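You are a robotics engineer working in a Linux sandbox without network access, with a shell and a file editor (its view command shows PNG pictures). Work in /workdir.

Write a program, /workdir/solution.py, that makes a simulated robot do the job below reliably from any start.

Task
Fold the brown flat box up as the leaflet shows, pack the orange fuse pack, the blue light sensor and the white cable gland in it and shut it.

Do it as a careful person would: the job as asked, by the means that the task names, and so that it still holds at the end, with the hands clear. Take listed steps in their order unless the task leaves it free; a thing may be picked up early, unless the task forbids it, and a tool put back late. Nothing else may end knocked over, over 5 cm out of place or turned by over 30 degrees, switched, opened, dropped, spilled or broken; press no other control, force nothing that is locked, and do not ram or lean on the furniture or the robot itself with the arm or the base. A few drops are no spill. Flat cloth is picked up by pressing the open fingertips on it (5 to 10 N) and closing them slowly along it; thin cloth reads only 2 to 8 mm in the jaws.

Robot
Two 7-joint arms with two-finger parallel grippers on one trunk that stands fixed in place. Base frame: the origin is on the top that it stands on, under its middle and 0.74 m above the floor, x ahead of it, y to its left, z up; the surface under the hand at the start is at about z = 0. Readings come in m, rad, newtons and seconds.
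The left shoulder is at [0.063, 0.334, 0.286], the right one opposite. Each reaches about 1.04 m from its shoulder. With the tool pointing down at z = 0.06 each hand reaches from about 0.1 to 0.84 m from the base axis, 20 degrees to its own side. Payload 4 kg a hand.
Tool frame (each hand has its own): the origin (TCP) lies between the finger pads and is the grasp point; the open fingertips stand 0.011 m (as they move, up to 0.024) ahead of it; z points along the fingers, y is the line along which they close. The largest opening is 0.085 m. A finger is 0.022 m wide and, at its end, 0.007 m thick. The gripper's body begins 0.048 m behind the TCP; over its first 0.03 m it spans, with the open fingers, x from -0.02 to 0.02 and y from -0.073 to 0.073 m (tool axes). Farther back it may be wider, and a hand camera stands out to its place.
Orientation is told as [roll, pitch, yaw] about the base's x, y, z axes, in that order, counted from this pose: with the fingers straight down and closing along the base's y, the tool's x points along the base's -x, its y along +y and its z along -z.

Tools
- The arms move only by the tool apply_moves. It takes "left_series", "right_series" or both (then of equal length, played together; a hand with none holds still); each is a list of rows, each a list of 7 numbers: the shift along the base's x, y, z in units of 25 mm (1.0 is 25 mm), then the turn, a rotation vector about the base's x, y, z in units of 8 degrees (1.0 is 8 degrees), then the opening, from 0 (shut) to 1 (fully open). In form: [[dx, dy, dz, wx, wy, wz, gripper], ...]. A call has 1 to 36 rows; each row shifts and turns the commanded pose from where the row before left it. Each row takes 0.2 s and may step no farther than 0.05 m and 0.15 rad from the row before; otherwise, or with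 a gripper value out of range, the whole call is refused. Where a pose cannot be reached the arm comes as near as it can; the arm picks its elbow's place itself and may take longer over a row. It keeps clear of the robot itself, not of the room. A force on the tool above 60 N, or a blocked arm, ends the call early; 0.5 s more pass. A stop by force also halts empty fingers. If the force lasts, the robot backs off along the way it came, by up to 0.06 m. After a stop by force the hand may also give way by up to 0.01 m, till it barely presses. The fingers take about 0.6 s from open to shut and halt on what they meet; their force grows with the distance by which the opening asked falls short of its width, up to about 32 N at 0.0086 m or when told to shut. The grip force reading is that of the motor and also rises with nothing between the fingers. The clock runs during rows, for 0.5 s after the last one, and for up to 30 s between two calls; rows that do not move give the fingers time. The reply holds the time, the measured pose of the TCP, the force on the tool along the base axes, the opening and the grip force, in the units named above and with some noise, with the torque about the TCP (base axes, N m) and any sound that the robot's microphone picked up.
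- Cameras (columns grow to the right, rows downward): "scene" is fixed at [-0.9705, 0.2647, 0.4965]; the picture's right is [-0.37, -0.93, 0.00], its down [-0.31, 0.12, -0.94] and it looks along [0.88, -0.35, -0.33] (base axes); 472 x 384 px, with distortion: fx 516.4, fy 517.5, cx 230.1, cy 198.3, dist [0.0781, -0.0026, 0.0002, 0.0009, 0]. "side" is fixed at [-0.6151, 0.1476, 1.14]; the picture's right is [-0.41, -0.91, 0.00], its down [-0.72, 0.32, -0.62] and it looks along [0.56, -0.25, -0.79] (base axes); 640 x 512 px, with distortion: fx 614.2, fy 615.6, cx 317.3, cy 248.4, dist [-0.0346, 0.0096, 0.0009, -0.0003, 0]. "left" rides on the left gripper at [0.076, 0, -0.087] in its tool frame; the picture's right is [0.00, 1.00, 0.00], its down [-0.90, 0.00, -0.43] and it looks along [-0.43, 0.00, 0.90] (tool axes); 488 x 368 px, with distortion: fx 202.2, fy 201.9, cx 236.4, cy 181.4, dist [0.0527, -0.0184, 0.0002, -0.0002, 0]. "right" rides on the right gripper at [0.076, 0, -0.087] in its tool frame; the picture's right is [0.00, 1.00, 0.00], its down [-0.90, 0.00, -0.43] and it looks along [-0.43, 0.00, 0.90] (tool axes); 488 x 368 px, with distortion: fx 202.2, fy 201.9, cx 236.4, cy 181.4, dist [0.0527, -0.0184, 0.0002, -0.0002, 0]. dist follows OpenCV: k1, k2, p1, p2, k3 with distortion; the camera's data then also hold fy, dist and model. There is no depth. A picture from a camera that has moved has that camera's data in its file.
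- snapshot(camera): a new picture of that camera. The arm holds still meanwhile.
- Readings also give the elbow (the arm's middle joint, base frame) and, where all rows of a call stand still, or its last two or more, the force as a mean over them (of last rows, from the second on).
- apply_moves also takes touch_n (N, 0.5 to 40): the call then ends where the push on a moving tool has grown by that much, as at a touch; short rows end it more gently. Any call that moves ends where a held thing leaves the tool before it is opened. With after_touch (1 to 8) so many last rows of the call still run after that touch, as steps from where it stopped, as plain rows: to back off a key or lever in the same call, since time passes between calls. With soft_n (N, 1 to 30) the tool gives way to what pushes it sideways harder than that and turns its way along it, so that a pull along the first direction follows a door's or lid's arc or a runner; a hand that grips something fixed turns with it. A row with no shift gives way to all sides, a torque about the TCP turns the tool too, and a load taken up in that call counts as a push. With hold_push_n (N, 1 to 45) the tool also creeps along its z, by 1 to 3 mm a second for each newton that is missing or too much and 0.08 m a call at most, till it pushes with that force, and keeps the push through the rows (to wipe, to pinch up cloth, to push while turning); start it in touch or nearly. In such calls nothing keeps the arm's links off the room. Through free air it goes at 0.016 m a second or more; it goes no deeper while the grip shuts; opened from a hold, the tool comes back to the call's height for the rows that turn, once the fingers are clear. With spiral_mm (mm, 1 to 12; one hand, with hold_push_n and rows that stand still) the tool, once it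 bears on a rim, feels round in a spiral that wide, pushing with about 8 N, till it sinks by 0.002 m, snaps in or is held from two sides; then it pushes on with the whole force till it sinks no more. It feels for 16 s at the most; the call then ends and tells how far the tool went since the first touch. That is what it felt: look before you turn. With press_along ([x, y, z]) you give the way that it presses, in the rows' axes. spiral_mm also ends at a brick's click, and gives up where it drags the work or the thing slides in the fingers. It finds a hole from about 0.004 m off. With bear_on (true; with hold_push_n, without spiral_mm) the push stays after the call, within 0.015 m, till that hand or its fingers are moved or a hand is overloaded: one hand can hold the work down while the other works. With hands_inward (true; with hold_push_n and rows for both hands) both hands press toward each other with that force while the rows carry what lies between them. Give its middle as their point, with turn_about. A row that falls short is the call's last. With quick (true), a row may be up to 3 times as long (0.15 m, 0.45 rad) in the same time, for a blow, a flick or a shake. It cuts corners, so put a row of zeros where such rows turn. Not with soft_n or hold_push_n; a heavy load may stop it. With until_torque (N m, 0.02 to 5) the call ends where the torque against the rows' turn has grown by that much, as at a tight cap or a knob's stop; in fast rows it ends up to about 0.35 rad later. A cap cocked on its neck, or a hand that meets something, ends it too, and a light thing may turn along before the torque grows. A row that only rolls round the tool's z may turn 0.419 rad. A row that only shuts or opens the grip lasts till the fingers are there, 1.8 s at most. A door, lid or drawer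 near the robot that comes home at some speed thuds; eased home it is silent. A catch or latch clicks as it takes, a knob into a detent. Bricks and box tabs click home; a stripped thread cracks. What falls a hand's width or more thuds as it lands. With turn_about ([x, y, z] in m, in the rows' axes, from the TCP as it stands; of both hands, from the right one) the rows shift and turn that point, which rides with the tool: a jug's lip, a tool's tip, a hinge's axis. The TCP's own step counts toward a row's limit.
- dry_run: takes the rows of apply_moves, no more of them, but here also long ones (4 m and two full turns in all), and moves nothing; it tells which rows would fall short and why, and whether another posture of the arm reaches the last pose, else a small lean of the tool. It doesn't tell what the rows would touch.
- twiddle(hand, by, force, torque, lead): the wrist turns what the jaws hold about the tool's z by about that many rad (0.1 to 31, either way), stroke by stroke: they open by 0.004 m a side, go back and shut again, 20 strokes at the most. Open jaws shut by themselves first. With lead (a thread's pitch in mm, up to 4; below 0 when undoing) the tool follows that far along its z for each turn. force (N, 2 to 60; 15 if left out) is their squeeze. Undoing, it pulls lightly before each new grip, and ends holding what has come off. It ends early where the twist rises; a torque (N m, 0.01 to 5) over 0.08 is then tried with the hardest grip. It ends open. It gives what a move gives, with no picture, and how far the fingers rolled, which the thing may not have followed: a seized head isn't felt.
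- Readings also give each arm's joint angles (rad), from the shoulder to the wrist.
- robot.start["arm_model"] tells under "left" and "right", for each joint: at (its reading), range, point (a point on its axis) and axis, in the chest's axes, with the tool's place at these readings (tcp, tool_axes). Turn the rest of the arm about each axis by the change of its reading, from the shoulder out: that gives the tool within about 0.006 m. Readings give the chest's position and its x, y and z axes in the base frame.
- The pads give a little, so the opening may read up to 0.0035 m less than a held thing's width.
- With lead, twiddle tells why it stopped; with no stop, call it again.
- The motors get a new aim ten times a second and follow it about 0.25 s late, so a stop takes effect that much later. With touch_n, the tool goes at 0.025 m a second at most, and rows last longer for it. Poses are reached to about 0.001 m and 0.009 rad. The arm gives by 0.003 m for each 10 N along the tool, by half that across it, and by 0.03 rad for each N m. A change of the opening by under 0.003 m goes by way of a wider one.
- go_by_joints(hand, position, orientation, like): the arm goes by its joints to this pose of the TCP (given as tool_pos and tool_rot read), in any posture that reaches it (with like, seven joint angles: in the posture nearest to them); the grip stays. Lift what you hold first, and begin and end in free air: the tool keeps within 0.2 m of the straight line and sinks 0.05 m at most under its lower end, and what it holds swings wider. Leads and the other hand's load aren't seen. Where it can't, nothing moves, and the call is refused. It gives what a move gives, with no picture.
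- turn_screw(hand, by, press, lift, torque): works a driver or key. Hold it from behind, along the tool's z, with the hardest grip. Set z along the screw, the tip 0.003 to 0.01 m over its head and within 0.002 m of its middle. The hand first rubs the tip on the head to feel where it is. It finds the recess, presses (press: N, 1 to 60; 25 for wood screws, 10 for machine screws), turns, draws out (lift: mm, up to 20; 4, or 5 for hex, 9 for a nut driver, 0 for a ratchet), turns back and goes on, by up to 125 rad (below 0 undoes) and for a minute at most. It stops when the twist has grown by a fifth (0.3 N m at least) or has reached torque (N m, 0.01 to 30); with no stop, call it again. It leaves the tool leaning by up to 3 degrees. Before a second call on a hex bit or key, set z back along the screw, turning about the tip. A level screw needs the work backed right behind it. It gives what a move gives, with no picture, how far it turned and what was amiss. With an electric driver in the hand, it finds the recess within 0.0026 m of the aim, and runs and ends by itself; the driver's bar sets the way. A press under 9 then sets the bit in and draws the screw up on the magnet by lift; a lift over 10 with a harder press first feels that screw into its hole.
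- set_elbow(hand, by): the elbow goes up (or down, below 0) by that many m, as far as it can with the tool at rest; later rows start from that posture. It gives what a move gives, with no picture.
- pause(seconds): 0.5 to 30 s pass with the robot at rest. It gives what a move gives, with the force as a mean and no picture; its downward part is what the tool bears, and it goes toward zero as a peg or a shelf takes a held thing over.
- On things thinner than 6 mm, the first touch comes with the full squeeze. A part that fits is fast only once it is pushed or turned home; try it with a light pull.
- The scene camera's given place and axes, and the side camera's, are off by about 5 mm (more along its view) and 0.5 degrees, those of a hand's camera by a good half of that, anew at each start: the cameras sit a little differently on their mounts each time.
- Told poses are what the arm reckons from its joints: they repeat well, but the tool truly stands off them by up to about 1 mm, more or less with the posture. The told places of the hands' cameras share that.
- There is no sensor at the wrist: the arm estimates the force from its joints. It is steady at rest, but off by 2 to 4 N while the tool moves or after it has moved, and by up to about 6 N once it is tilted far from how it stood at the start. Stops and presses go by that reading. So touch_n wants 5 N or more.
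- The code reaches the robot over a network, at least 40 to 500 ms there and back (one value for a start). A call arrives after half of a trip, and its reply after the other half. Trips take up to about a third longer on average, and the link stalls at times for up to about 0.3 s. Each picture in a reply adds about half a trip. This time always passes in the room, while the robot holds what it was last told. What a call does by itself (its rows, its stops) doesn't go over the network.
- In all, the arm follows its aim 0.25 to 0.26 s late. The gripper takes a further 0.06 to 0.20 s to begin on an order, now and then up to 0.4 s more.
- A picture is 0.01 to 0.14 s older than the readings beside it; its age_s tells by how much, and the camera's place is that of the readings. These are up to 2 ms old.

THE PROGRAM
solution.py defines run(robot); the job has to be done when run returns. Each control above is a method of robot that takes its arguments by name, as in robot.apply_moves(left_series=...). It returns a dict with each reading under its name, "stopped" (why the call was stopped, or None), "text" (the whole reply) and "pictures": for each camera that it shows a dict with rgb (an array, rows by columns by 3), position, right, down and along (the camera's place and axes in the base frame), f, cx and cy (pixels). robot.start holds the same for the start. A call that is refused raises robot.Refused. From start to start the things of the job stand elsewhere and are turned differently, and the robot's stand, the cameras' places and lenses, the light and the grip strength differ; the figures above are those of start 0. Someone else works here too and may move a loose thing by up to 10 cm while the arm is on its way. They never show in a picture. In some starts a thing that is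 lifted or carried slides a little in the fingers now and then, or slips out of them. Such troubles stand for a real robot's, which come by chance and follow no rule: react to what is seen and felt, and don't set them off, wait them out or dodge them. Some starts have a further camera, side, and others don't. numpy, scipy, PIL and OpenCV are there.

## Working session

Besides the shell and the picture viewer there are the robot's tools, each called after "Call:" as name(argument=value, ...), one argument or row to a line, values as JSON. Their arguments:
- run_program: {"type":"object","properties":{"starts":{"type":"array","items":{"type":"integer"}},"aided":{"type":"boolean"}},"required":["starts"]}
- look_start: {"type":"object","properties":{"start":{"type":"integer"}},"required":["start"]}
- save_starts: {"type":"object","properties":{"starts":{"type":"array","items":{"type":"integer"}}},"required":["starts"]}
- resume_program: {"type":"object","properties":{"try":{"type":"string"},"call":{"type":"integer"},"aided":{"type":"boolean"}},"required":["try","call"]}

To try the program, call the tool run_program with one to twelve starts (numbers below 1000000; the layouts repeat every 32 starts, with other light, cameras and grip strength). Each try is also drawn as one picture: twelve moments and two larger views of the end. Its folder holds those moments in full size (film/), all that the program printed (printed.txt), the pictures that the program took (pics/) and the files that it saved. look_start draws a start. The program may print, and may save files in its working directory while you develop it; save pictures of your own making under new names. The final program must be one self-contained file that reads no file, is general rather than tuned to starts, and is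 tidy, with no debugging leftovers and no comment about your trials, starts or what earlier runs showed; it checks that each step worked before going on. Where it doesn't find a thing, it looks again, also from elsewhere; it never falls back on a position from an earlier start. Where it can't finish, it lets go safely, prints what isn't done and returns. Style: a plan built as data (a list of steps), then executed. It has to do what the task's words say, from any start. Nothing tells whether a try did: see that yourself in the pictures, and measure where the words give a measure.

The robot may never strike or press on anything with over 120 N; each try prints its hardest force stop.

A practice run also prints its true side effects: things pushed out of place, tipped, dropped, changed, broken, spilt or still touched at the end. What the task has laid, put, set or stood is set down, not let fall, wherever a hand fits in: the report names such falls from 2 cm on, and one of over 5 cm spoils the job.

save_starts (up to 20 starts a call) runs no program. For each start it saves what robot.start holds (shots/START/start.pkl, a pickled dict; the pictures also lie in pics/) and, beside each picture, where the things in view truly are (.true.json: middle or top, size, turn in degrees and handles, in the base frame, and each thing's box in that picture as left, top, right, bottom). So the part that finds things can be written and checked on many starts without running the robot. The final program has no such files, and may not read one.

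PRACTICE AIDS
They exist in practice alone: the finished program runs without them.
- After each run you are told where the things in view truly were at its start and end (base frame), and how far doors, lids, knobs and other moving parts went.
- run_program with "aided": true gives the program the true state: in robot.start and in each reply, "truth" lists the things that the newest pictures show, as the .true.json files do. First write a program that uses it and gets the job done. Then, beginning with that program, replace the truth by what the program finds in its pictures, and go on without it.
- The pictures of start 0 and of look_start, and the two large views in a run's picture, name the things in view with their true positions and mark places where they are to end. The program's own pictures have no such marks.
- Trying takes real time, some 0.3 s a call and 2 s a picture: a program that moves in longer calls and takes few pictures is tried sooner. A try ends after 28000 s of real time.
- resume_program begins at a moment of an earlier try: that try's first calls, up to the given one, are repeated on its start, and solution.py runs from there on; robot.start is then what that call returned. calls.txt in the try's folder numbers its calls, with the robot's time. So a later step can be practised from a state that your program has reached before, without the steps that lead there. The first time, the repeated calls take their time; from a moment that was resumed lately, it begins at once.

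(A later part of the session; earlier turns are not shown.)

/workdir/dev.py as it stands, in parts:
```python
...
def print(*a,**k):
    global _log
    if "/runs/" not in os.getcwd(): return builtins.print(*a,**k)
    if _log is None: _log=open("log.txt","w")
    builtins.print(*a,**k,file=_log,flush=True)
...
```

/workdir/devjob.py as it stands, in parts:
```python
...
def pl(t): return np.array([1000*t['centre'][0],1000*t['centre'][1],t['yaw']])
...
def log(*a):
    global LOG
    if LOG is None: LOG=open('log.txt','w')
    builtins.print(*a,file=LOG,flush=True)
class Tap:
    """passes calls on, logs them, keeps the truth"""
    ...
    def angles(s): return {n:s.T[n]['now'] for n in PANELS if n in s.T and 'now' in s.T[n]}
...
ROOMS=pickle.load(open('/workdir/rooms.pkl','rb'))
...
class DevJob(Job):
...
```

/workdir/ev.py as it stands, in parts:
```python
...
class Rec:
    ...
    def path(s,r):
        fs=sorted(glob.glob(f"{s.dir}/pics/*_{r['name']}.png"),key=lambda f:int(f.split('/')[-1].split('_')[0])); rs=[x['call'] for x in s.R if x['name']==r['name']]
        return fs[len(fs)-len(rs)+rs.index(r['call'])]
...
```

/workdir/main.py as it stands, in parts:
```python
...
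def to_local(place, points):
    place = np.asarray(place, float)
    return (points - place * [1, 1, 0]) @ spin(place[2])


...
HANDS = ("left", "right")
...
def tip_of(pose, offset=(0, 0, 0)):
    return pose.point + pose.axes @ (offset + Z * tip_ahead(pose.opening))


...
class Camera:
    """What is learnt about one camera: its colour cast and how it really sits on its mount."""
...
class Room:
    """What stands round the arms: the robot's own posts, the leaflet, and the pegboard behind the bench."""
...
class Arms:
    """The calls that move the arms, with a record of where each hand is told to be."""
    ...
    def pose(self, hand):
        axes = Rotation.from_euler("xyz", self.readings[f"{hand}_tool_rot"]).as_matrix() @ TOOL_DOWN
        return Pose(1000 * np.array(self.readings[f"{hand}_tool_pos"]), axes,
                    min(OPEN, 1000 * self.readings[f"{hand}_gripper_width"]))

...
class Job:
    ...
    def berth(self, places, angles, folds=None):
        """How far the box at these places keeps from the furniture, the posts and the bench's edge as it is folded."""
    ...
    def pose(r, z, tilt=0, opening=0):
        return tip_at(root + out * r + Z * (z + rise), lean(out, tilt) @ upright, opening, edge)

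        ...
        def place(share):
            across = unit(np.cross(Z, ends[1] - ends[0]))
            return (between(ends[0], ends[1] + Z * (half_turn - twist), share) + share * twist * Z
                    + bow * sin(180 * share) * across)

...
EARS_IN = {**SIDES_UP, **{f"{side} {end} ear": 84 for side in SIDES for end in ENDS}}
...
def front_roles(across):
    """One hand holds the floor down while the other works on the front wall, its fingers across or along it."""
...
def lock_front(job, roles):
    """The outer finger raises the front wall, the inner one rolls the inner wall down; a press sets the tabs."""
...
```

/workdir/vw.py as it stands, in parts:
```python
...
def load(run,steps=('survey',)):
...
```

View /workdir/pics/s.png

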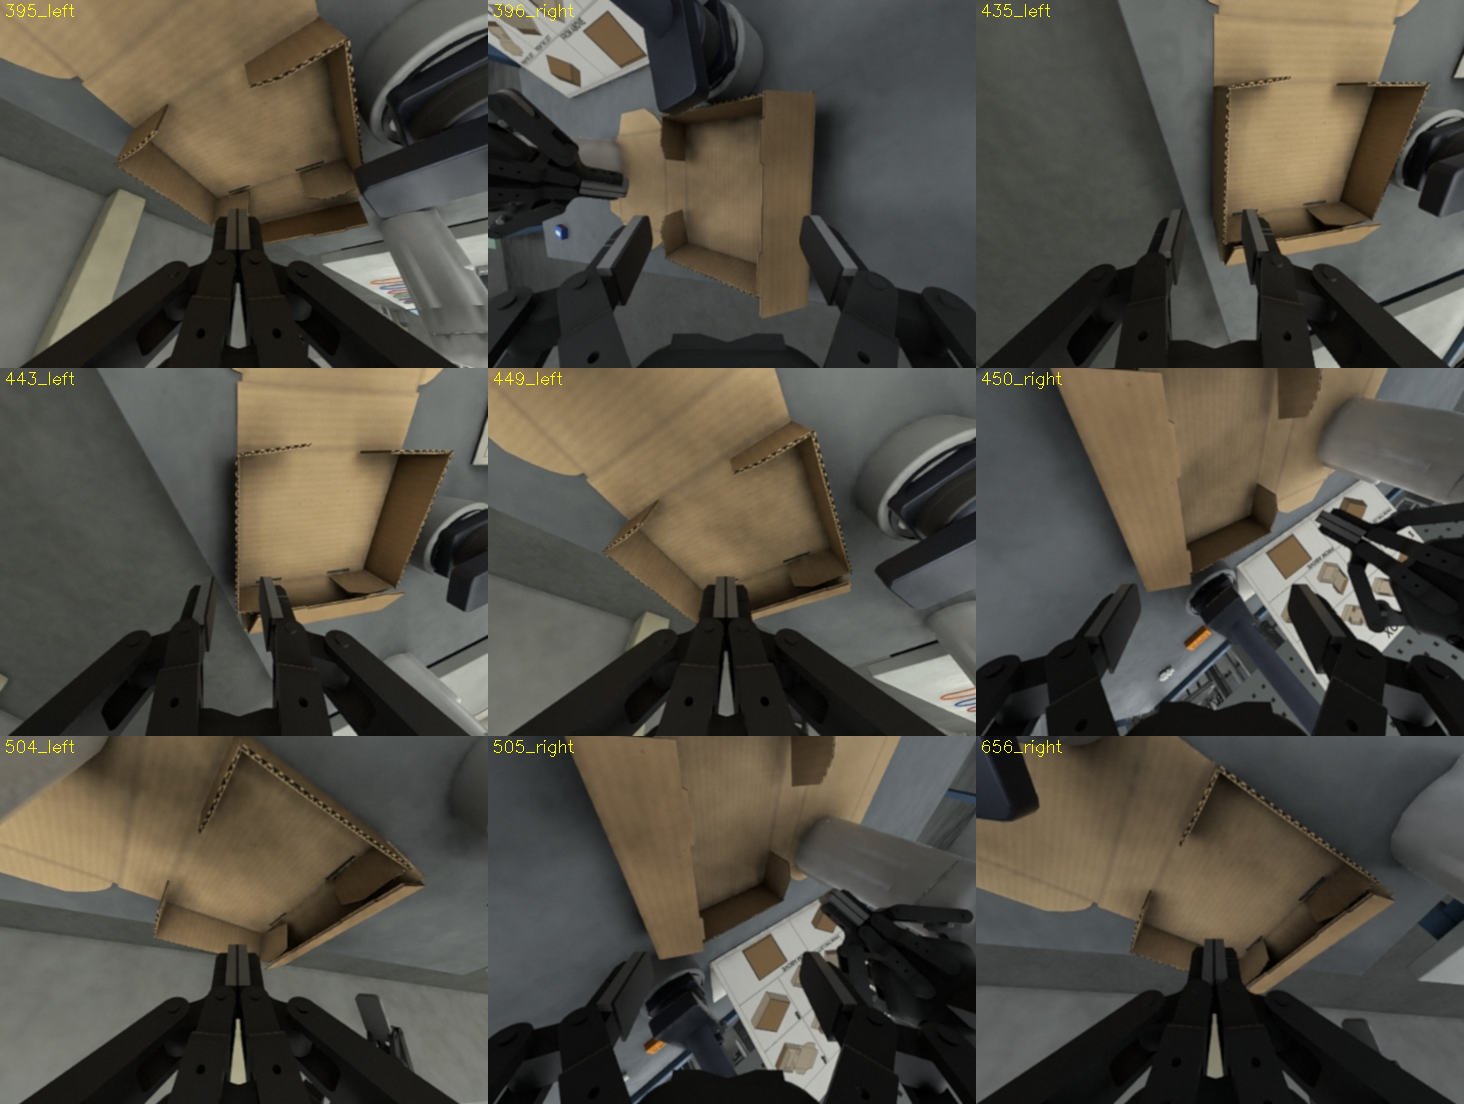

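```bash
cd /workdir && cat src/6_job.py
```

```text
# ---------------------------------------------------------------- the job's state, and getting to the work

@cache
def viewpoints(height, away_from=None):
    """The role of holding the hand's camera over a frame's origin, turned away from a given azimuth."""
    def style(azimuth, tilt, aside):
        axes = lean(X, tilt) @ facing(X)
        camera = height * np.array([np.tan(np.radians(8 + tilt)), aside, 1])
        pose = Pose(camera - axes @ CAMERA_AT, axes, 0.0).at((0, 0, azimuth))
        return Style(lambda: pose, abs(tilt) / 80 + abs(aside) / 2)

    return Role([style(*option) for option in grid(np.arange(0, 360, 30), (-20, 0, 20), (-0.4, 0, 0.4))
                 if away_from is None or abs(wrap(option[0] - away_from)) >= 110], [()])


class Job:
    """What is known of the box, the parts and the room, kept up to date by looking."""

    def __init__(self, robot):
        self.robot, self.arms, self.room = robot, Arms(robot), Room()
        self.cameras = {name: Camera(name, picture) for name, picture in robot.start["pictures"].items()}
        self.fixed = [name for name in self.cameras if name not in HANDS]
        self.place, self.angles = None, {}
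        self.parts, self.packed = {}, set()
        self.shunned = []

    def card(self):
        return np.zeros((0, 3)) if self.place is None else to_world(self.place, card_points(self.angles))

    def loose(self):
        """The parts that lie on the bench, each as a ball."""
        return {name: dots([*place[:2], 5], np.hypot(*PARTS[name].size[:2]) / 2 + 5)
                for name, place in self.parts.items() if name not in self.packed}

    def in_box(self, name):
        return (np.abs(to_local(self.place, self.parts[name])[:2]) < (90, 72)).all()

    def wedged(self):
        """The loose parts that lie so near the outside of a standing wall that no hand can lift them."""
        walls = dots(to_world(self.place, standing(self.angles)))
        return {name: ball for name, ball in self.loose().items()
                if ball.gap(walls) < 25 and not self.in_box(name) and not self.plan_lift(name, [self.parts[name]] * 2)}

    def choose(self, roles, place, hands=HANDS):
        return choose(self.room, roles, place, self.arms.joints(), joined([dots(()), *self.loose().values()]), hands)

    def airspace(self, hand):
        return Airspace(self.room, hand, self.arms.pose(hand).opening, self.card(), self.arms.balls(OTHER[hand]))

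    def travel(self, hand, route):
        """Follows a route, if there is one and the robot takes it; else its next posture is shunned from then on."""
        for posture in route or ():
            try:
                self.arms.travel(hand, posture)
            except Refusal:
                self.room.dead_ends.append((hand, posture))
                return False
        return bool(route)

    def step_aside(self, hand, work):
        return any(self.travel(hand, self.airspace(hand).way_out(self.arms.joints()[hand], work)) for _ in range(2))

    def bring(self, choice, busy=dots(())):
        """Takes the chosen hands to their first keys, and an idle arm out of their way and of a busy space.

        Tells whether it could; a posture that was not reached is shunned from then on.
        """
        arms, goals = self.arms, {trial.hand: trial for trial in choice.trials}
        work = joined([trial.swept for trial in choice.trials] + [busy])
        arms.open_to({hand: min(arms.aim[hand].opening, goals[hand].role.openings[0] if hand in goals else 0)
                      for hand in HANDS})
        waiting = list(goals)
        for _ in range(8):
            hand = waiting[0]
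            if OTHER[hand] not in goals and arms.balls(OTHER[hand]).gap(work) < 25:
                if not self.step_aside(OTHER[hand], work):
                    self.step_aside(hand, arms.balls(OTHER[hand])._replace(radii=arms.balls(hand).radii + 120))
                continue
            routes = ((hand, self.airspace(hand).route(arms.joints()[hand], goals[hand].q)) for hand in waiting
                      if body_balls(hand, goals[hand].q, 0).gap(arms.balls(OTHER[hand])) > 0)
            hand, route = next((found for found in routes if found[1]), (hand, None))
            if self.travel(hand, route):
                waiting.remove(hand)
            elif self.room.ease(hand, goals[hand].q, 0) < -0.9:
                break
            elif not route:
                way = body_balls(hand, np.linspace(arms.joints()[hand], goals[hand].q, 6), 0)
                way = Balls(way.centres.reshape(-1, 3), np.tile(way.radii, 6))
                if not self.step_aside(OTHER[hand], way):
                    self.step_aside(OTHER[hand], goals[hand].swept)
                waiting = [hand] + [other for other in goals if other != hand]
            if not waiting:
                arms.open_to({hand: trial.role.openings[0] for hand, trial in goals.items()})
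                return True
        self.room.dead_ends.append((waiting[0], goals[waiting[0]].q))
        return False

    def view(self, name, picture=None):
        bodies = [self.arms.balls(hand) for hand in HANDS] + [dots(list(SHOULDER.values()), 100)]
        bodies += [dots(np.linspace(a, b, int(1.2 * norm(b - a) / radius) + 2), radius) for a, b, radius in POSTS]
        if self.arms.carrying:
            bodies += [dots(tip_of(self.arms.pose(hand), -8 * Z), 38) for hand in HANDS]
        body = joined(bodies)
        view = View(self.cameras[name], picture or self.robot.snapshot(camera=name)["pictures"][name],
                    Balls(body.centres, body.radii + 4))
        view.ignore_leaflet(self.room.leaflet)
        return view

    def from_above(self, place, height, hands=HANDS):
        """Takes a hand's camera over a place and gives its view; asked again, one from another side."""
        place, azimuth = np.array([place[0], place[1], 0.0]), None
        sight = dots([place + Z * share * height for share in (0.3, 0.6)], 70)
        for _ in range(2):
            choices = (self.choose([viewpoints(height, azimuth)], place, hands) for _ in range(4))
            choice = next((choice for choice in choices if not choice or self.bring(choice, sight)), None)
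            if not choice:
                return
            hand = choice.trials[0].hand
            azimuth = round(np.degrees(np.arctan2(*self.arms.pose(hand).axes[1::-1, 0])))
            yield self.view(hand)

    def note_furniture(self, views):
        """Takes over the leaflet and the bench that fit the views best together, if they fit well enough."""
        best = 0.3
        for leaflet, face in find_leaflets(views, self.place):
            for view in views:
                view.ignore_leaflet(leaflet)
            standing = np.vstack([to_world(leaflet, LEAFLET), *SHOULDER.values(), self.place])
            bench, edges = find_bench(views, leaflet, standing)
            if face + edges > best:
                best, self.room.leaflet, self.room.bench = face + edges, leaflet, bench
        for view in views:
            view.ignore_leaflet(self.room.leaflet)

    def note_parts(self, views, names, within=np.inf):
        """Takes over where views show parts, the clearest view counting; gives the doubts of those seen."""
        doubts = {}
        for name in names:
            others = dots([place * [1, 1, 0] for other, place in self.parts.items() if other != name], 24)
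            before = self.parts.get(name)
            finds = [find for view in views for find in find_part(view, name)
                     if self.room.inside(find.place) > -10 and dots(find.place * [1, 1, 0]).gap(others) > 0
                     and (before is None or norm((find.place - before)[:2]) < within)]
            if finds:
                place, doubts[name] = min(finds, key=lambda find: find.doubt)
                if before is None or within == np.inf or norm((place - before)[:2]) > 1.5 * doubts[name]:
                    self.parts[name] = place
        return doubts

    def survey(self):
        """Finds the blank, the furniture and the parts, and learns how the cameras sit on their mounts."""
        views = [self.view(name, picture) for name, picture in self.robot.start["pictures"].items()]
        for hand in HANDS:
            self.arms.to_height(hand, max(tip_of(self.arms.pose(hand))[2], LEAFLET[:, 2].max() + 70))
        further = (view for y in (-300, 0, 300) for view in self.from_above((450, y), 520))
        while (place := find_blank(views)) is None:
            views.append(next(further, None))
            if not views[-1]:
                raise Trouble("the flat box is nowhere to be seen")
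        self.place, earlier = place, views
        self.note_furniture(earlier)
        for height in (430, 480, 380):
            middle = to_world(self.place, 40 * Y[None])[0]
            views = [view for hand in HANDS for view in self.from_above(middle, height, [hand])]
            views += [self.view(name) for name in self.fixed]
            for camera in self.cameras.values():
                camera.mount = np.zeros(6)
            place = find_blank(views)
            fit = fit_box(views, self.place if place is None else place, {}, calibrate=True)
            self.place, earlier = fit.place, earlier + views
            self.note_furniture(earlier)
            if fit.share > 0.6 and self.room.bench is not None:
                break
        else:
            raise Trouble("the flat box and the bench cannot be made out")
        self.room.doubt = 12.0
        self.note_parts(views, PARTS)
        for name in PARTS:
            if name not in self.parts:
                self.find_again(name)

    def believe(self, fit):
        """Takes over the box's place from a fit that deserves it; tells whether it did."""
        sure = fit.share > 0.55 and (fit.doubt < 4.5 or apart(fit.place, self.place) < 8)
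        if sure:
            self.place = fit.place
        return sure

    def glance(self, hands):
        """Brings the places of the box and the parts up to date from where hands are; tells whether it could."""
        views = [self.view(hand) for hand in hands]
        self.note_parts(views, self.loose(), 160)
        return self.believe(locate_box(views, self.place, self.angles))

    def find_box(self):
        """Makes sure of the box's place from above."""
        views = [self.view(name) for name in self.fixed]
        for view in self.from_above(self.place, 420):
            views.append(view)
            starts = self.place + grid((0, -150, 150), (0, -150, 150), [0])
            if any(self.believe(locate_box(views, start, self.angles)) for start in starts):
                return
        raise Trouble("the box cannot be made out")

    def check(self, folds):
        """Measures hinges, from further sides when in doubt; tells whether each stands in its range."""
        usual = {name: angles[1] for name, angles in folds.items()}
        views = [self.view(hand) for hand in HANDS]
        further = self.from_above(to_world(self.place, card_points({**self.angles, **usual}, folds)).mean(0), 350)
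        while True:
            angles = {**self.angles, **usual}
            if fit_box(views, self.place, self.angles).found > 1.15 * fit_box(views, self.place, angles).found + 10:
                angles = dict(self.angles)
            for _ in range(2):
                measured, lead = measure_hinges(views, locate_box(views, self.place, angles).place, angles, list(folds))
                angles.update({name: usual[name] if abs(angle - usual[name]) < 7 else angle
                               for name, angle in measured.items()})
            self.angles = {name: angle for name, angle in angles.items() if angle > 12}
            right = all(low <= measured[name] <= high for name, (low, _, high) in folds.items())
            sure = self.believe(locate_box(views, self.place, self.angles)) and lead > 150
            view = None if sure and (right or len(views) > 2) else next(further, None)
            if not view:
                return right
            views.append(view)

    def begin(self, roles, path=()):
        """Gets hands to the start of roles on the box, clears parts out of their way, and makes sure of the box."""
        for _ in range(8):
            planned, choice = self.place, self.choose(roles, self.place)
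            if not choice:
                raise Trouble("the hands do not reach the work")
            zone = joined([trial.swept for trial in choice.trials] + [dots(self.card(), -25)]
                          + [dots(to_world(place, card_points(self.angles)[::3]), margin)
                             for place, margin in zip(path, np.linspace(12, 32, len(path)))])
            if names := self.in_the_way(zone, len(path) > 0):
                for name in names:
                    self.park(name, zone)
                continue
            dome = grid((-60, 60), (-110, 0, 110, 220), (80,))
            if not self.bring(choice, dots(to_world([self.place, *path], dome), 105)):
                continue
            if not self.glance([trial.hand for trial in choice.trials]):
                self.find_box()
                if apart(planned, self.place) < 20 and not self.bring(choice):
                    continue
            if apart(planned, self.place) < 20 and not self.in_the_way(zone, len(path) > 0):
                workers = [Worker(self.arms, trial, self.place) for trial in choice.trials]
                together(workers, [[worker.hover] for worker in workers], 20)
                return workers
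        raise Trouble("the hands do not get to the work")

    def in_the_way(self, zone, of_slide):
        """The loose parts in a zone; a slide is planned to take the box away from the wedged ones."""
        return [name for name, ball in self.loose().items()
                if ball.gap(zone) < 0 and not (of_slide and (self.in_box(name) or name in self.wedged()))]

    def park(self, name, zone, onward=()):
        """Puts a part on a free spot of the bench outside a zone, from where a hand can take it to onward places."""
        place = self.parts[name]
        if not self.plan_lift(name, [place, place]):
            return rake(self, name)
        spots = to_world(self.room.bench, grid(*[np.arange(70 - half, half - 69, 29) for half in BENCH_HALF], [0]))
        others = joined([dots(())] + [ball for other, ball in self.loose().items() if other != name])
        balls = Balls(spots[:, None] + Z * 10, np.array([40.0]))
        room = np.minimum(balls.gap(joined([zone, dots(self.card()[::3])])), 40 if onward else 160)
        reach = cdist(spots, [shoulder * [1, 1, 0] for shoulder in SHOULDER.values()]).min(1)
        worth = (room - 0.2 * norm(spots[:, :2] - place[:2]) - 0.2 * norm(spots[:, :2] - self.place[:2])
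                 - np.maximum(reach - 590, 0) - 0.6 * np.maximum(200 - spots[:, 0], 0)
                 - 1.5 * np.maximum(80 - self.room.gap(balls), 0))
        worth[(room < 15) | (balls.gap(others) < 20) | (self.room.gap(balls) < 30)] = -np.inf
        for _ in range(40):
            if np.isinf(worth.max()):
                break
            spot = spots[np.argmax(worth)] + Z * place[2]
            if all(self.plan_lift(name, ends) for ends in [[place, spot]] + [[spot, goal] for goal in onward]):
                return self.shift_part(name, lambda: spot)
            worth[norm((spots - spot)[:, :2]) < 70] = -np.inf
        raise Trouble(f"there is no free spot for the {name}")

    def plan_lift(self, name, ends):
        try:
            return self.choose([lifting(PARTS[name], ends, self.card())], ORIGIN)
        except Trouble:
            return None

    def find_again(self, name):
        """Looks for a part from above where it was, then all over the bench."""
        middles = [self.parts[name]] if name in self.parts else []
        middles += [self.place, *sorted(to_world(self.room.bench, grid((-460, -150, 150, 460), (-170, 130), [0])),
                                        key=lambda middle: norm((middle - self.place)[:2]))]
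        if not any(self.note_parts([view], [name]) for middle in middles for view in self.from_above(middle, 380)):
            raise Trouble(f"the {name} is nowhere to be seen")

    def reach_for(self, name, target):
        """Takes a hand over a part till a close look bears its place out; gives the hand and the ends of its way."""
        for _ in range(6):
            ends = [self.parts[name], target()]
            choice = self.plan_lift(name, ends)
            if not choice:
                raise Trouble(f"no hand can take the {name} to its place")
            if not self.bring(choice):
                continue
            hand = Worker(self.arms, choice.trials[0], ORIGIN)
            doubt = self.note_parts([self.view(hand.hand)], [name]).get(name)
            if doubt is None:
                self.find_again(name)
                continue
            seen = self.parts[name] - Z * 180 * round((self.parts[name][2] - ends[0][2]) / 180)
            if apart(ends[0], seen) < (45 if doubt < 5 else 12):
                ends[0] = self.parts[name] = seen
                return hand, ends
        raise Trouble(f"the {name} does not stay where it was seen")

    def shift_part(self, name, target, boxed=False):
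        """Sets a part down on the bench or in the box, at the place that target() gives; gives the hand used."""
        arms, width = self.arms, PARTS[name].size[1]
        for _ in range(5):
            hand, ends = self.reach_for(name, target)
            hand.go((0, 70, width + 24), speed=20)
            hand.feel((0, GRIP_HEIGHT, width + 24))
            hand.go((0, GRIP_HEIGHT, 0))
            try:
                arms.carrying = True
                hold_fast(hand, [(share, None, 0) for share in np.linspace(0, 1, 7)], 18)
                if boxed and not (self.glance([hand.hand]) and apart(ends[1], target()) < 45):
                    raise Trouble("the box is no longer where it was")
                ends[1] = target()
                set_down(hand, 1, CARD * boxed)
                self.parts[name] = ends[1]
                return hand.hand
            except Trouble as trouble:
                print(f"moving the {name}: {trouble}")
            if holds(hand):
                way = [(share, HOVER, 0) for share in np.linspace(1, 0, 13)]
                nearest = np.argmin([norm(pose.point - arms.pose(hand.hand).point) for pose in hand.poses(way)])
                hand.go(*way[min(nearest + 1, 12):], speed=18)
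                set_down(hand, 0, 0)
                self.find_box()
            else:
                self.parts[name] = arms.pose(hand.hand).point * [1, 1, 0]
                arms.withdraw()
                self.find_again(name)
        raise Trouble(f"the {name} does not stay in the fingers")

    def berth(self, places, angles, folds=None):
        """How far the box at these places keeps from the furniture, the posts and the bench's edge as it is folded."""
        passed, angles = ([sweep(angles, folds)], {**angles, **folds}) if folds else ([], angles)
        corners = [PANELS[name].corners @ R.T + t for name, (R, t) in fold(angles).items()]
        card = np.vstack([card_points(angles)[::9], *corners, *passed])
        lying = np.vstack([PANELS["floor"].corners, (140 if "back wall" in angles else 215) * Y])
        gaps = self.room.inside(to_world(places, lying)).min(1) - 10
        on = np.nonzero(gaps > -60)[0]
        points = to_world(places[on], card)
        gaps[on] = np.minimum.reduce([gaps[on], self.room.to_furniture(points).min(1) - 5,
                                      self.room.to_posts(points[:, card[:, 2] > 8]).min(1, initial=99) - 10])
        return gaps

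    def footing(self, places, folds):
        """1 where the creases to be folded lie on the bench, less where the card could give way over its edge."""
        creases = np.array([ORIGIN] + [PANELS[name].corners[:2].mean(0) for name in folds])
        return 1 / (1 + np.maximum(15 - self.room.inside(to_world(places, creases)).min(-1), 0) / 20)

    def ease_at(self, place, roles, folds):
        """How well a step can be done with the box at a place: 0 where not at all, 1 at best."""
        choice = self.berth(place[None], self.angles, folds)[0] > -8 and self.choose(roles, place)
        return choice.ease * self.footing(place, folds) if choice else 0

    def slides(self, start, avoided=()):
        """The places that the box can slide straight to, well off some balls; the flat blank cannot be turned."""
        steps = np.arange(-630, 631, 30 if handles(self) else 15)
        places = start + grid(steps, steps, np.arange(-90, 91, 10) if handles(self) else [0])
        places = places[self.room.inside(places * [1, 1, 0]) > 90]

        def clear_of(ball):
            return lambda places: Balls(to_world(places, card_points(self.angles)[::2]), 40).gap(ball)

        for gap in [partial(self.berth, angles=self.angles), *map(clear_of, avoided)]:
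            least = min(0, gap(start[None])[0] - 3)
            for share in (1, 0.5, 0.25, 0.75, 0.12, 0.37, 0.62, 0.87):
                places = places[gap(between(start, places, share)) > least * (1 - share ** 3)]
        for shunned in self.shunned:
            places = places[apart(places, shunned) > 60]
        return places[apart(places, start) > 20]

    def stations(self, start, demands):
        """The places one slide from a start that may suit the next step, the best for the coming steps first."""
        places = self.slides(start)
        cramped = (np.maximum(220 - self.room.to_posts(places * [1, 1, 0] + 80 * Z), 0)
                   + np.maximum(100 - places[:, 0], 0))
        worth = -apart(places, start) / (1500 if handles(self) else 500) - cramped / 200
        outlines = Balls(to_world(places, card_points(self.angles)[::25]), 40)
        for ball in self.loose().values():
            worth -= 0.15 * (outlines.gap(ball) < 0)
        alive, angles = np.arange(len(places)), self.angles
        for k, (roles, folds) in enumerate(demands if handles(self) else demands[:1]):
            alive = alive[self.berth(places[alive], angles, folds) > 0]
            angles = {**angles, **folds}
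            rough = rough_worth(self.room, roles, places[alive])
            alive, rough = alive[np.isfinite(rough)], rough[np.isfinite(rough)]
            worth[alive] += 0.7 ** k * (0.8 + rough) * self.footing(places[alive], folds)
            if k == 0:
                able = alive
            alive = alive[np.argsort(-worth[alive])[:600]]
        return places[able[np.argsort(-worth[able])]]

    def best_station(self, start, demands, ease=0):
        """A place that a hand can slide the box to and where the next step has more than some ease, or None."""
        best = None
        for place in spread_out(self.stations(start, demands), 45, 25):
            there = self.ease_at(place, *demands[0])
            if there > ease and self.choose([sliding(self, start, place)], start):
                best, ease = place, there
            if ease > 0.45:
                break
        return best

    def detour(self, demands):
        """Two slides, by way of a roomy place, to where the next step can be done; none if there are no such."""
        places = self.slides(self.place)
        for via in spread_out(places[np.argsort(-self.berth(places, self.angles))], 110, 12):
            if self.choose([sliding(self, self.place, via)], self.place):
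                if (goal := self.best_station(via, demands)) is not None:
                    return [via, goal]
        return []

    def unwedge(self):
        """Slides the box the shortest way off the wedged parts, if there are any."""
        if wedged := self.wedged():
            places = self.slides(self.place, wedged.values())
            for goal in spread_out(places[np.argsort(apart(places, self.place))], 45, 25):
                if self.choose([sliding(self, self.place, goal)], self.place):
                    return carry_box(self, goal)

    def settle(self, demands, move_anyway=False):
        """Slides the box to a better place, unless the hands can do the next step well where it is."""
        self.unwedge()
        if move_anyway:
            self.shunned.append(self.place)
        here = self.ease_at(self.place, *demands[0])
        stay = here and not move_anyway
        if stay and here > 0.3:
            return
        goal = self.best_station(self.place, demands, here + 0.1 if stay else 0)
        for goal in [goal] if goal is not None else [] if here else self.detour(demands):
            self.shunned.append(goal)
            (carry_box if handles(self) else drag_blank)(self, goal)
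            self.shunned.pop()
```

```bash
cd /workdir && cat devjob.py && awk '$4=="snapshot"{printf "%s ",$1}' runs/082_start232/calls.txt; echo; sed -n 305,420p runs/082_start232/calls.txt | awk '{printf "%s:%s:%s ",$1,$2,substr($4,1,5)}'; echo; sed -n 1,200p src/4_planner.py | grep -n "POSTS\|MAST" ; grep -n "POSTS\|MAST" src/*.py
```

```text
import sys,os,time,pickle,glob,builtins,traceback,shutil
import main; from main import *
np.set_printoptions(precision=1,suppress=True,linewidth=250)
ST=np.array([[1,-1],[1,1]])/2**.5
def st(p): return np.r_[ST@p[:2],wrap(p[2])].round()
def pl(t): return np.array([1000*t['centre'][0],1000*t['centre'][1],t['yaw']])
def df(a,b): e=a-b; e[2]=wrap(e[2]); return e
ALIAS={'lid flap':'flap','left lid wing':'left wing','right lid wing':'right wing','':'box'}
SHORT={n:''.join(w[0] for w in n.split()) if ' ' in n else n for n in PANELS}
LOG=None
def log(*a):
    global LOG
    if LOG is None: LOG=open('log.txt','w')
    builtins.print(*a,file=LOG,flush=True)
class Tap:
    """passes calls on, logs them, keeps the truth"""
    def __init__(s,r):
        s.r=r; s.start=r.start; s.Refused=r.Refused; s.n=0; s.T={}; s.fresh=set(); s.job=None; s.was={}; s.note(r.start); s.clock=0
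    def note(s,o):
        t=o.get('truth') or []
        if isinstance(t,dict): t=t.get('things',t)
        s.fresh=set()
        for x in t:
            n=x['name'].replace('brown flat box','').strip(); n=ALIAS.get(n,n); s.T[n]=x; s.fresh.add(n)
    def angles(s): return {n:s.T[n]['now'] for n in PANELS if n in s.T and 'now' in s.T[n]}
    def __getattr__(s,name):
        def f(**k):
            s.n+=1
            try: o=getattr(s.r,name)(**k)
            except s.Refused as e: log(f'   #{s.n} {name} REFUSED',e,{a:np.round(b,3).tolist() if a in('like','position','orientation') else '' for a,b in k.items()},{h:q.round(3).tolist() for h,q in s.job.arms.joints().items()}); raise
            s.note(o); j=s.job; s.clock=o.get('clock',s.clock)
            line=f'   #{s.n} t{s.clock:.0f} {name[:5]} '+k.get('camera','')
            box=pl(s.T['box']) if 'box' in s.T else j.place if j.place is not None else ORIGIN
            if name!='snapshot':
                j.arms.readings=o
                for h in HANDS:
                    F=spin(-box[2])@j.arms.force(h)
                    if h+'_series' in k or k.get('hand')==h: line+=f" {h[0]}{to_local(box,tip_of(j.arms.pose(h)))} w{j.arms.pose(h).opening:.0f} F{F.round()}"
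                    elif norm(F)>8: line+=f' ({h[0]}F{F.round()})'
                odd=[l for l in o['text'].split('\n') if not l.startswith(('left_','right_','chest','clock','stops so far')) and 'joints allow' not in l]
                if odd: line+=' !! '+' | '.join(odd)[:230]
            now=s.angles()
            if 'box' in s.T: now.update(X=box[0],Y=box[1],yaw=box[2],tilt=s.T['box']['tilt'])
            for n,a in now.items():
                if abs(a-s.was.get(n,0))>1.5: line+=f' {SHORT.get(n,n)}={a:.0f}'; s.was[n]=a
            log(line); return o
        return f
ROOMS=pickle.load(open('/workdir/rooms.pkl','rb'))
MH=main.measure_hinges
class DevJob(Job):
    cheat=()
    def view(s,name,picture=None):
        n=0 if picture else s.robot.n+1
        picture=picture or s.robot.snapshot(camera=name)['pictures'][name]
        r=s.arms.readings
        s.record.append(dict(call=n,name=name,picture={k:v for k,v in picture.items() if k!='rgb'},readings={k:v for k,v in r.items() if k not in('pictures','truth','text')},
            carrying=s.arms.carrying,truth=dict(s.robot.T),fresh=s.robot.fresh,angles=dict(s.angles),place=s.place,step=s.step,why=sys._getframe(1).f_code.co_name+'<'+sys._getframe(2).f_code.co_name+'<'+sys._getframe(3).f_code.co_name+'<'+sys._getframe(4).f_code.co_name))
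        pickle.dump(s.record,open('views.pkl','wb'))
        return super().view(name,picture)
    def note_furniture(s,views):
        super().note_furniture(views); R=ROOMS[s.layout]
        log('  leaflet err',None if s.room.leaflet is None else df(s.room.leaflet,R['leaflet']),'bench err',None if s.room.bench is None else df(s.room.bench,R['bench']))
    def note_parts(s,views,names,within=np.inf):
        was=dict(s.parts); seen=super().note_parts(views,names,within); T=s.robot.T
        for n in seen:
            if s.parts[n] is was.get(n): continue
            if n in T: e=df(s.parts[n],pl(T[n])); e[2]=wrap(2*e[2])/2; log('  part',n,'err',e,'doubt',round(seen[n],1))
            else: log('  part',n,s.parts[n],'moved',None if n not in was else round(norm((was[n]-s.parts[n])[:2])),'doubt',round(seen[n],1))
        return seen
    def survey(s):
        super().survey()
        log('  survey err',df(s.place,ROOMS[s.layout]['box']),'mounts',{n:c.mount for n,c in s.cameras.items()})
    def believe(s,fit):
        was=s.place; ok=super().believe(fit)
        log(f'  fit {ok} n{fit.found} sh{fit.share:.2f} d{fit.doubt:.1f} moved',df(fit.place,was),*(['err',df(fit.place,pl(s.robot.T['box']))] if 'box' in s.robot.T else []))
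        return ok
    def check(s,folds):
        def spy(*a):
            m,lead=MH(*a); t=s.robot.angles(); log('  hinges',{SHORT[n]:(round(float(m[n])),t.get(n)) for n in m},'lead',round(lead)); return m,lead
        main.measure_hinges=spy
        ok=super().check(folds); log('  check',ok)
        return ok
    def bring(s,c,*a):
        log(f'  bring ease {c.ease:.2f} box {st(s.place)}',[(t.hand[0],t.role.styles.index(t.style),round(float(t.cost),2),'z',(t.role.axes[t.role.styles.index(t.style),0,:,2]).round(2).tolist(),'x',(t.role.axes[t.role.styles.index(t.style),0,:,0]).round(1).tolist()) for t in c.trials])
        ok=super().bring(c,*a)
        if not ok: log('  BRING FAILED')
        return ok
def go(robot,cheat=('box','parts','room'),resume=None,steps=None):
    shutil.copy('/workdir/main.py','main_copy.py'); os.makedirs('st',exist_ok=True); t0=time.time()
    def say(*a): log('>>',*a); builtins.print(*a)
    main.print=say
    tap=Tap(robot); layout=int(os.getcwd().split('start')[-1].split('_')[0])%32
    if resume:
        if isinstance(resume,dict): resume=resume[int(os.getcwd().split('start')[-1].split('_')[0])]
        S=pickle.load(open(f'/workdir/runs/{resume[0]}/st/{resume[1]}.pkl','rb'))
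        job=DevJob.__new__(DevJob); job.__dict__.update(S['job']); job.robot=tap; tap.n=resume[1]; tap.T={**S['T'],**tap.T}
        job.arms=Arms.__new__(Arms); job.arms.clicks=0; job.arms.__dict__.update(S['arms']); job.room.__dict__.setdefault('dead_ends',[]); job.__dict__.setdefault('packed',set()); job.arms.__dict__.setdefault('holder',None); job.arms.robot=tap; k=S['k']
    else: job=DevJob(tap); k=0
    tap.job=job; job.cheat=cheat if tap.T else (); job.layout=layout; job.record=[]; job.step='survey'
    try:
        if not resume: job.survey()
        while k<(len(PLAN) if steps is None else steps):
            pickle.dump(dict(job={a:b for a,b in job.__dict__.items() if a not in('robot','arms','record')},arms={a:b for a,b in job.arms.__dict__.items() if a!='robot'},T=tap.T,k=k),open(f'st/{tap.n}.pkl','wb'))
            job.step=PLAN[k].name; log(f'== {k} {job.step} call {tap.n} t{tap.clock:.0f} wall {time.time()-t0:.0f}')
            if not carry_out(job,PLAN[k:]): say('GAVE UP at',job.step); break
            k+=1
    except Trouble as t: say('TROUBLE',t)
    except Exception: say('CRASH',traceback.format_exc())
    log(f'== end {k} call {tap.n} t{tap.clock:.0f} wall {time.time()-t0:.0f}')
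5 7 12 14 15 16 22 39 53 69 80 83 92 96 105 109 118 120 128 133 134 152 153 157 158 174 175 178 180 183 184 199 200 206 214 221 222 238 239 245 246 261 262 267 275 281 282 311 312 317 325 329 330 350 351 388 396 401 402 440 448 455 456 496 504 510 511 549 557 564 565 602 603 621 622 
305:663.4:pause 306:666.8:apply 307:672.4:pause 308:676.0:apply 309:677.1:apply 310:678.7:apply 311:678.8:snaps 312:679.0:snaps 313:684.0:go_by 314:686.3:go_by 315:688.3:go_by 316:689.5:apply 317:689.6:snaps 318:690.7:apply 319:692.0:apply 320:694.6:apply 321:695.8:apply 322:698.0:apply 323:699.0:apply 324:701.1:apply 325:701.2:snaps 326:706.0:go_by 327:709.2:go_by 328:710.6:apply 329:710.7:snaps 330:710.9:snaps 331:711.8:apply 332:713.0:apply 333:716.1:apply 334:717.5:apply 335:718.5:apply 336:719.2:apply 337:723.6:apply 338:726.8:apply 339:728.2:apply 340:729.2:apply 341:730.2:apply 342:731.8:apply 343:732.8:apply 344:733.8:apply 345:735.4:apply 346:738.3:apply 347:741.5:apply 348:743.2:go_by 349:746.1:go_by 350:746.2:snaps 351:746.4:snaps 352:747.3:apply 353:748.5:apply 354:751.5:apply 355:752.9:apply 356:754.1:apply 357:755.1:apply 358:759.5:apply 359:762.5:apply 360:763.9:apply 361:764.9:apply 362:765.9:apply 363:766.9:apply 364:767.9:apply 365:769.4:apply 366:770.4:apply 367:771.5:apply 368:773.1:apply 369:774.8:apply 370:776.1:apply 371:776.9:apply 372:779.2:apply 373:781.0:apply 374:782.6:pause 375:784.1:apply 376:785.8:apply 377:787.0:apply 378:788.6:apply 379:789.6:apply 380:790.4:apply 381:792.0:pause 382:793.9:apply 383:795.1:apply 384:796.7:apply 385:803.0:go_by 386:805.7:go_by 387:806.9:apply 388:807.0:snaps 389:807.9:apply 390:809.1:apply 391:811.7:apply 392:813.1:apply 393:815.3:apply 394:816.5:apply 395:818.5:apply 396:818.6:snaps 397:820.1:apply 398:822.3:go_by 399:833.0:go_by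 400:834.4:apply 401:834.5:snaps 402:834.6:snaps 403:835.6:apply 404:836.8:apply 405:839.8:apply 406:841.2:apply 407:842.4:apply 408:843.5:apply 409:844.3:apply 410:848.8:apply 411:851.8:apply 412:853.2:apply 413:854.2:apply 414:855.2:apply 415:856.2:apply 416:857.8:apply 417:858.8:apply 418:860.3:apply 419:861.5:apply 420:863.2:apply 
18:        for start, end, radius in POSTS:
src/2_arms.py:16:POSTS = [(np.array(a, float), np.array(b, float), radius) for a, b, radius in [
src/4_planner.py:18:        for start, end, radius in POSTS:
src/6_job.py:102:        bodies += [dots(np.linspace(a, b, int(1.2 * norm(b - a) / radius) + 2), radius) for a, b, radius in POSTS]
```

```bash
cd /workdir && sed -n 10,32p src/2_arms.py; sed -n 1,60p src/4_planner.py; grep -n "def sweep" -A8 src/*.py; python3 - <<'E'
import pickle
R=pickle.load(open('rooms.pkl','rb')); print(R[8])
E
grep -n "class Arms" -A32 src/5_robot.py; grep -n "^SIDES_UP\|^EARS_IN\|^TRAY\|^WINGS_UP" -A1 src/*.py
```

```text
JOINT_LOW = np.array([-3.054, -2.199, -3.054, 0.035, -3.054, -2.042, -3.054])
JOINT_HIGH = np.array([3.054, 2.199, 3.054, 2.531, 3.054, 2.042, 3.054])
FLANGE = np.diag([-1.0, -1, 1])
TOOL_DOWN = np.diag([-1.0, 1, -1])
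OPEN = 85.0
CAMERA_AT = np.array([76.0, 0, -87])
POSTS = [(np.array(a, float), np.array(b, float), radius) for a, b, radius in [
    ((0, 0, 0), (0, 0, 40), 50), ((-85, 0, 90), (30, 0, 90), 36), ((0, 0, 100), (-190, 0, 820), 24),
    ((-190, -40, 860), (-190, 40, 860), 110), *[(top * [1, 1, 0], top, 56) for top in SHOULDER.values()]]]


class Pose(NamedTuple):
    """Where the TCP is, the tool's axes, and the opening."""
    point: np.ndarray
    axes: np.ndarray
    opening: float

    def at(self, place):
        return Pose(to_world(place, self.point[None])[0], spin(place[2]) @ self.axes, self.opening)

    def shifted(self, by):
        return self._replace(point=self.point + by)



# ---------------------------------------------------------------- planning

class Room:
    """What stands round the arms: the robot's own posts, the leaflet, and the pegboard behind the bench."""
    WAYS = unit(np.vstack([grid((-1, 0, 1), (-1, 0, 1), (0,))[[0, 1, 2, 3, 5, 6, 7, 8]], Z,
                           [(x, y, z) for x in (-300, 0, 300) for y, z in ((-265, 152.5), (265, 40.5), (0, 300))]]))
    EXTENT = (LEAFLET @ WAYS.T).max(0)

    def __init__(self):
        self.leaflet = self.bench = None
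        self.doubt = 40.0
        self.dead_ends = []

    def to_posts(self, points):
        gaps = []
        for start, end, radius in POSTS:
            along = np.clip((points - start) @ (end - start) / norm(end - start) ** 2, 0, 1)
            gaps.append(norm(points - start - along[..., None] * (end - start)) - radius)
        return np.minimum.reduce(gaps)

    def to_furniture(self, points):
        gaps = np.full(points.shape[:-1], 999.0)
        if self.leaflet is not None:
            gaps = (to_local(self.leaflet, points) @ self.WAYS.T - self.EXTENT).max(-1)
        if self.bench is not None:
            gaps = np.minimum(gaps, BENCH_HALF[1] + 10 - to_local(self.bench, points)[..., 1])
        return gaps - self.doubt

    def gap(self, balls):
        return (np.minimum(self.to_posts(balls.centres) - 6, self.to_furniture(balls.centres)) - balls.radii).min(-1)

    def inside(self, points):
        """How far points are within the edges of the bench."""
        return (BENCH_HALF - np.abs(to_local(self.bench, points)[..., :2])).min(-1)

    def ease(self, hand, q, opening):
        """How far postures are from all limits and obstacles: 0 at one, 1 or more when well clear."""
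        balls = body_balls(hand, q, opening)
        upper = SHOULDER[hand] + (balls.centres[..., -5:-4, :] - SHOULDER[hand]) * np.linspace(0.15, 0.8, 3)[:, None]
        own = norm(balls.centres[..., :-10, None, :] - upper[..., None, :, :]) - balls.radii[:-10, None]
        return np.minimum.reduce([
            (np.minimum(q - JOINT_LOW, JOINT_HIGH - q).min(-1) - 0.05) / 0.25, (q[..., 3] - 0.3) / 0.5,
            (np.abs(q[..., 5]) - 0.1) / 0.25, self.gap(balls) / 35, (own.min((-1, -2)) - 85) / 35,
            *[norm(q - end) / 0.4 - 1 for arm, end in self.dead_ends if arm == hand]])

    def rough_ease(self, role, hand, places):
        """A quick guess at the ease of each of a role's styles (columns) at many places (rows)."""
        wrists = to_world(places, role.wrists.reshape(-1, 3)).reshape(len(places), *role.wrists.shape)
        reach = norm(wrists - SHOULDER[hand])
        bend = np.arccos(np.clip((reach ** 2 - UPPER_ARM ** 2 - FOREARM ** 2) / (2 * UPPER_ARM * FOREARM), -1, 1))
        ease = np.minimum((JOINT_HIGH[3] - 0.05 - bend) / 0.25, (bend - 0.3) / 0.5).min(-1) * (hand in role.hands)
        i, j = np.nonzero(ease > 0)
        if len(i):
            wrists, ahead = wrists[i, j], role.axes[j, :, :, 2] @ spin(-places[i, 2])
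            arms = []
            for swing in (-50, 0, 50):
                elbows = elbow_for(hand, wrists, swing)
                bend = np.arccos(np.clip((unit(wrists - elbows) * ahead).sum(-1), -1, 1))
src/1_geometry.py:235:def sweep(angles, folds):
src/1_geometry.py-236-    """Points that the card passes through while some hinges are folded on from where they stand."""
src/1_geometry.py-237-    moved = [name for hinge in folds for name in branch(hinge)]
src/1_geometry.py-238-    states = [{**angles, **{name: share * angle + (1 - share) * angles.get(name, 0) for name, angle in folds.items()}}
src/1_geometry.py-239-              for share in (0.2, 0.45, 0.7)]
src/1_geometry.py-240-    return np.vstack([card_points(state, moved)[::2] for state in states])
src/1_geometry.py-241-
src/1_geometry.py-242-
src/1_geometry.py-243-def cast(origin, rays, frames, names=PANELS):
{'box': array([ 162., -143., -178.]), 'leaflet': array([-199., -256.,   78.]), 'bench': array([ -59.28636571, -230.25621033, -269.87755118]), 'parts': {'orange fuse pack': array([ 80., 179., -92.]), 'blue light sensor': array([202., 117.,  72.]), 'white cable gland': array([ 20., 170.,  30.])}}
10:class Arms:
11-    """The calls that move the arms, with a record of where each hand is told to be."""
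12-
13-    def __init__(self, robot):
14-        self.robot, self.readings = robot, robot.start
15-        self.aim = {hand: self.pose(hand) for hand in HANDS}
16-        self.carrying, self.holder, self.clicks = False, None, 0
17-
18-    def pose(self, hand):
19-        axes = Rotation.from_euler("xyz", self.readings[f"{hand}_tool_rot"]).as_matrix() @ TOOL_DOWN
20-        return Pose(1000 * np.array(self.readings[f"{hand}_tool_pos"]), axes,
21-                    min(OPEN, 1000 * self.readings[f"{hand}_gripper_width"]))
22-
23-    def force(self, hand):
24-        return np.array(self.readings[f"{hand}_wrist_force"])
25-
26-    def joints(self):
27-        return {hand: np.array(self.readings[f"{hand}_joint angles"]) for hand in HANDS}
28-
29-    def balls(self, hand):
30-        return body_balls(hand, self.joints()[hand], self.pose(hand).opening)
31-
32-    def call(self, control, **arguments):
33-        try:
34-            self.readings = getattr(self.robot, control)(**arguments)
35-        except self.robot.Refused as refusal:
36-            raise Refusal(f"the robot refused: {refusal}") from None
37-        self.clicks += self.readings["text"].count("click")
38-        stop = self.readings["stopped"] or ("out of reach" in self.readings["text"] and "a pose was out of reach")
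39-        if stop:
40-            self.take_stock()
41-        return stop
42-
src/7_steps.py:226:SIDES_UP = {"left side": 87, "right side": 87}
src/7_steps.py:227:EARS_IN = {**SIDES_UP, **{f"{side} {end} ear": 84 for side in SIDES for end in ENDS}}
src/7_steps.py:228:TRAY = {name: 90 for name in [*EARS_IN, "front wall", "wall top", "inner wall"]}
src/7_steps.py:229:WINGS_UP = {**TRAY, "left wing": 96, "right wing": 96}
src/7_steps.py-230-LID_READY = {**WINGS_UP, "flap": 60, "back wall": 37}
```

```bash
cd /workdir && cat > solution.py <<'E'
import sys; sys.path.insert(0,'/workdir')
import devjob, main
from devjob import *
def run(robot):
    tap=Tap(robot); job=DevJob.__new__(DevJob)
    import pickle, glob, json
    tap.job=job; job.robot=tap; job.arms=Arms(tap); job.room=Room(); job.record=[]; job.step='x'; job.layout=8
    job.room.leaflet=ROOMS[8]['leaflet']; job.room.bench=ROOMS[8]['bench']; job.room.doubt=12.0
    job.parts={}; job.packed=set(); job.shunned=[]; job.fixed=[]; job.place=None
    pics={h:tap.snapshot(camera=h)['pictures'][h] for h in HANDS}
    job.cameras={n:Camera(n,p) for n,p in pics.items()}
    job.place=pl(tap.T['box']); job.angles={**{k:86 for k in EARS_IN},'front wall':52,'wall top':76}
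    log('place',job.place,tap.angles())
    log('berth',job.berth(job.place[None],job.angles,{'front wall':90}))
    for h in HANDS: log(h,to_local(job.place,tip_of(job.arms.pose(h))),job.arms.pose(h).axes.round(2).tolist())
    try: lock_front(job,front_roles(True))
    except Trouble as t: log('trouble',t)
    log(tap.angles())
E
```

```text
(no output)
```

Call:
resume_program(
  try="082_start232",
  call=330,
  aided=true,
)

```text
start 232: the program ran to its end; ended at 762 s after 44 calls; force stops 1, the hardest at 60 N; side effects: none; picture: runs/083_start232/film.png
truly, at the start (base frame, m): brown flat box middle [0.162, -0.143, 0.002], turned -178.0 degrees; orange fuse pack middle [0.08, 0.179, 0.009], turned -92.0 degrees; brown flat box inside top [0.162, -0.145, 0.003], turned -178.0 degrees; blue light sensor middle [0.202, 0.117, 0.009], turned 72.0 degrees; white cable gland middle [0.012, 0.103, 0.01], turned 70.0 degrees; brown flat box left front ear middle [0.281, -0.032, 0.002], turned to -0.0 degrees (shut 90.0, open 0.0); brown flat box left back ear middle [0.287, -0.246, 0.002], turned to 0.0 degrees (shut 90.0, open 0.0); brown flat box left side middle [0.284, -0.14, 0.002], turned to -0.0 degrees (shut 90.0, open 0.0); brown flat box left lid wing middle [0.279, -0.352, 0.002], turned to 0.0 degrees (shut 90.0, open 0.0); brown flat box inner wall middle [0.157, 0.022, 0.002], turned to -0.0 degrees (shut 90.0, open 0.0); brown flat box wall top middle [0.158, -0.007, 0.002], turned to -0.0 degrees (shut 90.0, open 0.0); brown flat box front wall middle [0.159, -0.036, 0.002], turned to -0.0 degrees (shut 90.0, open 0.0); brown flat box back wall middle [0.165, -0.25, 0.002], turned to -0.0 degrees (shut 90.0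, open 0.0)
truly, at the end (base frame, m): brown flat box middle [0.157, -0.042, 0.002], turned 168.0 degrees; orange fuse pack middle [-0.203, 0.103, 0.009], turned 88.0 degrees; brown flat box inside top [0.157, -0.044, 0.003], turned 168.0 degrees; blue light sensor middle [0.202, -0.687, 0.009], turned -108.0 degrees; white cable gland middle [-0.232, 0.22, 0.01], turned 75.0 degrees; brown flat box left front ear middle [0.245, 0.02, 0.033], turned to 89.6 degrees (shut 90.0, open 0.0); brown flat box right back ear middle [0.073, -0.105, 0.028], turned to 89.3 degrees (shut 90.0, open 0.0); brown flat box right front ear middle [0.106, 0.05, 0.029], turned to 86.5 degrees (shut 90.0, open 0.0); brown flat box front wall middle [0.179, 0.063, 0.002], turned to 0.0 degrees (shut 90.0, open 0.0); brown flat box left back ear middle [0.213, -0.137, 0.033], turned to 83.4 degrees (shut 90.0, open 0.0); brown flat box wall top middle [0.185, 0.091, 0.002], turned to 1.2 degrees (shut 90.0, open 0.0); brown flat box right side middle [0.061, -0.022, 0.027], turned to 87.1 degrees (shut 90.0, open 0.0); brown flat box back wall middle [0.135, -0.147, 0.002], turned to 0.1 degrees (shut 90.0, open 0.0); brown flat box inner wall middle [0.191, 0.119, 0.003], turned to 1.2 degrees (shut 90.0, open 0.0); brown flat box left side middle [0.257, -0.063, 0.027], turned to 76.8 degrees (shut 90.0, open 0.0); brown flat box lid middle [0.114, -0.247, 0.002], turned to -0.1 degrees (shut 90.0, open 0.0)
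truly, parts that move: brown flat box left front ear turns from 90 (shut) to 0 (open) degrees: -0 at the start, -51.7 to 154.8 on the way, 89.6 at the end; brown flat box left back ear turns from 90 (shut) to 0 (open) degrees: 0 at the start, -52 to 144.4 on the way, 83.4 at the end; brown flat box left side turns from 90 (shut) to 0 (open) degrees: -0 at the start, -0 to 155.1 on the way, 76.8 at the end; brown flat box left lid wing turns from 90 (shut) to 0 (open) degrees: 0 at the start, 0 to 0.3 on the way, 0.2 at the end; brown flat box inner wall turns from 90 (shut) to 0 (open) degrees: -0 at the start, -0 to 1.9 on the way, 1.2 at the end; brown flat box wall top turns from 90 (shut) to 0 (open) degrees: -0 at the start, -0 to 1.9 on the way, 1.2 at the end; brown flat box front wall turns from 90 (shut) to 0 (open) degrees: -0 at the start, -0.1 to 0.9 on the way, 0 at the end; brown flat box back wall turns from 90 (shut) to 0 (open) degrees: -0 at the start, -0.1 to 0.2 on the way, 0.1 at the end
```

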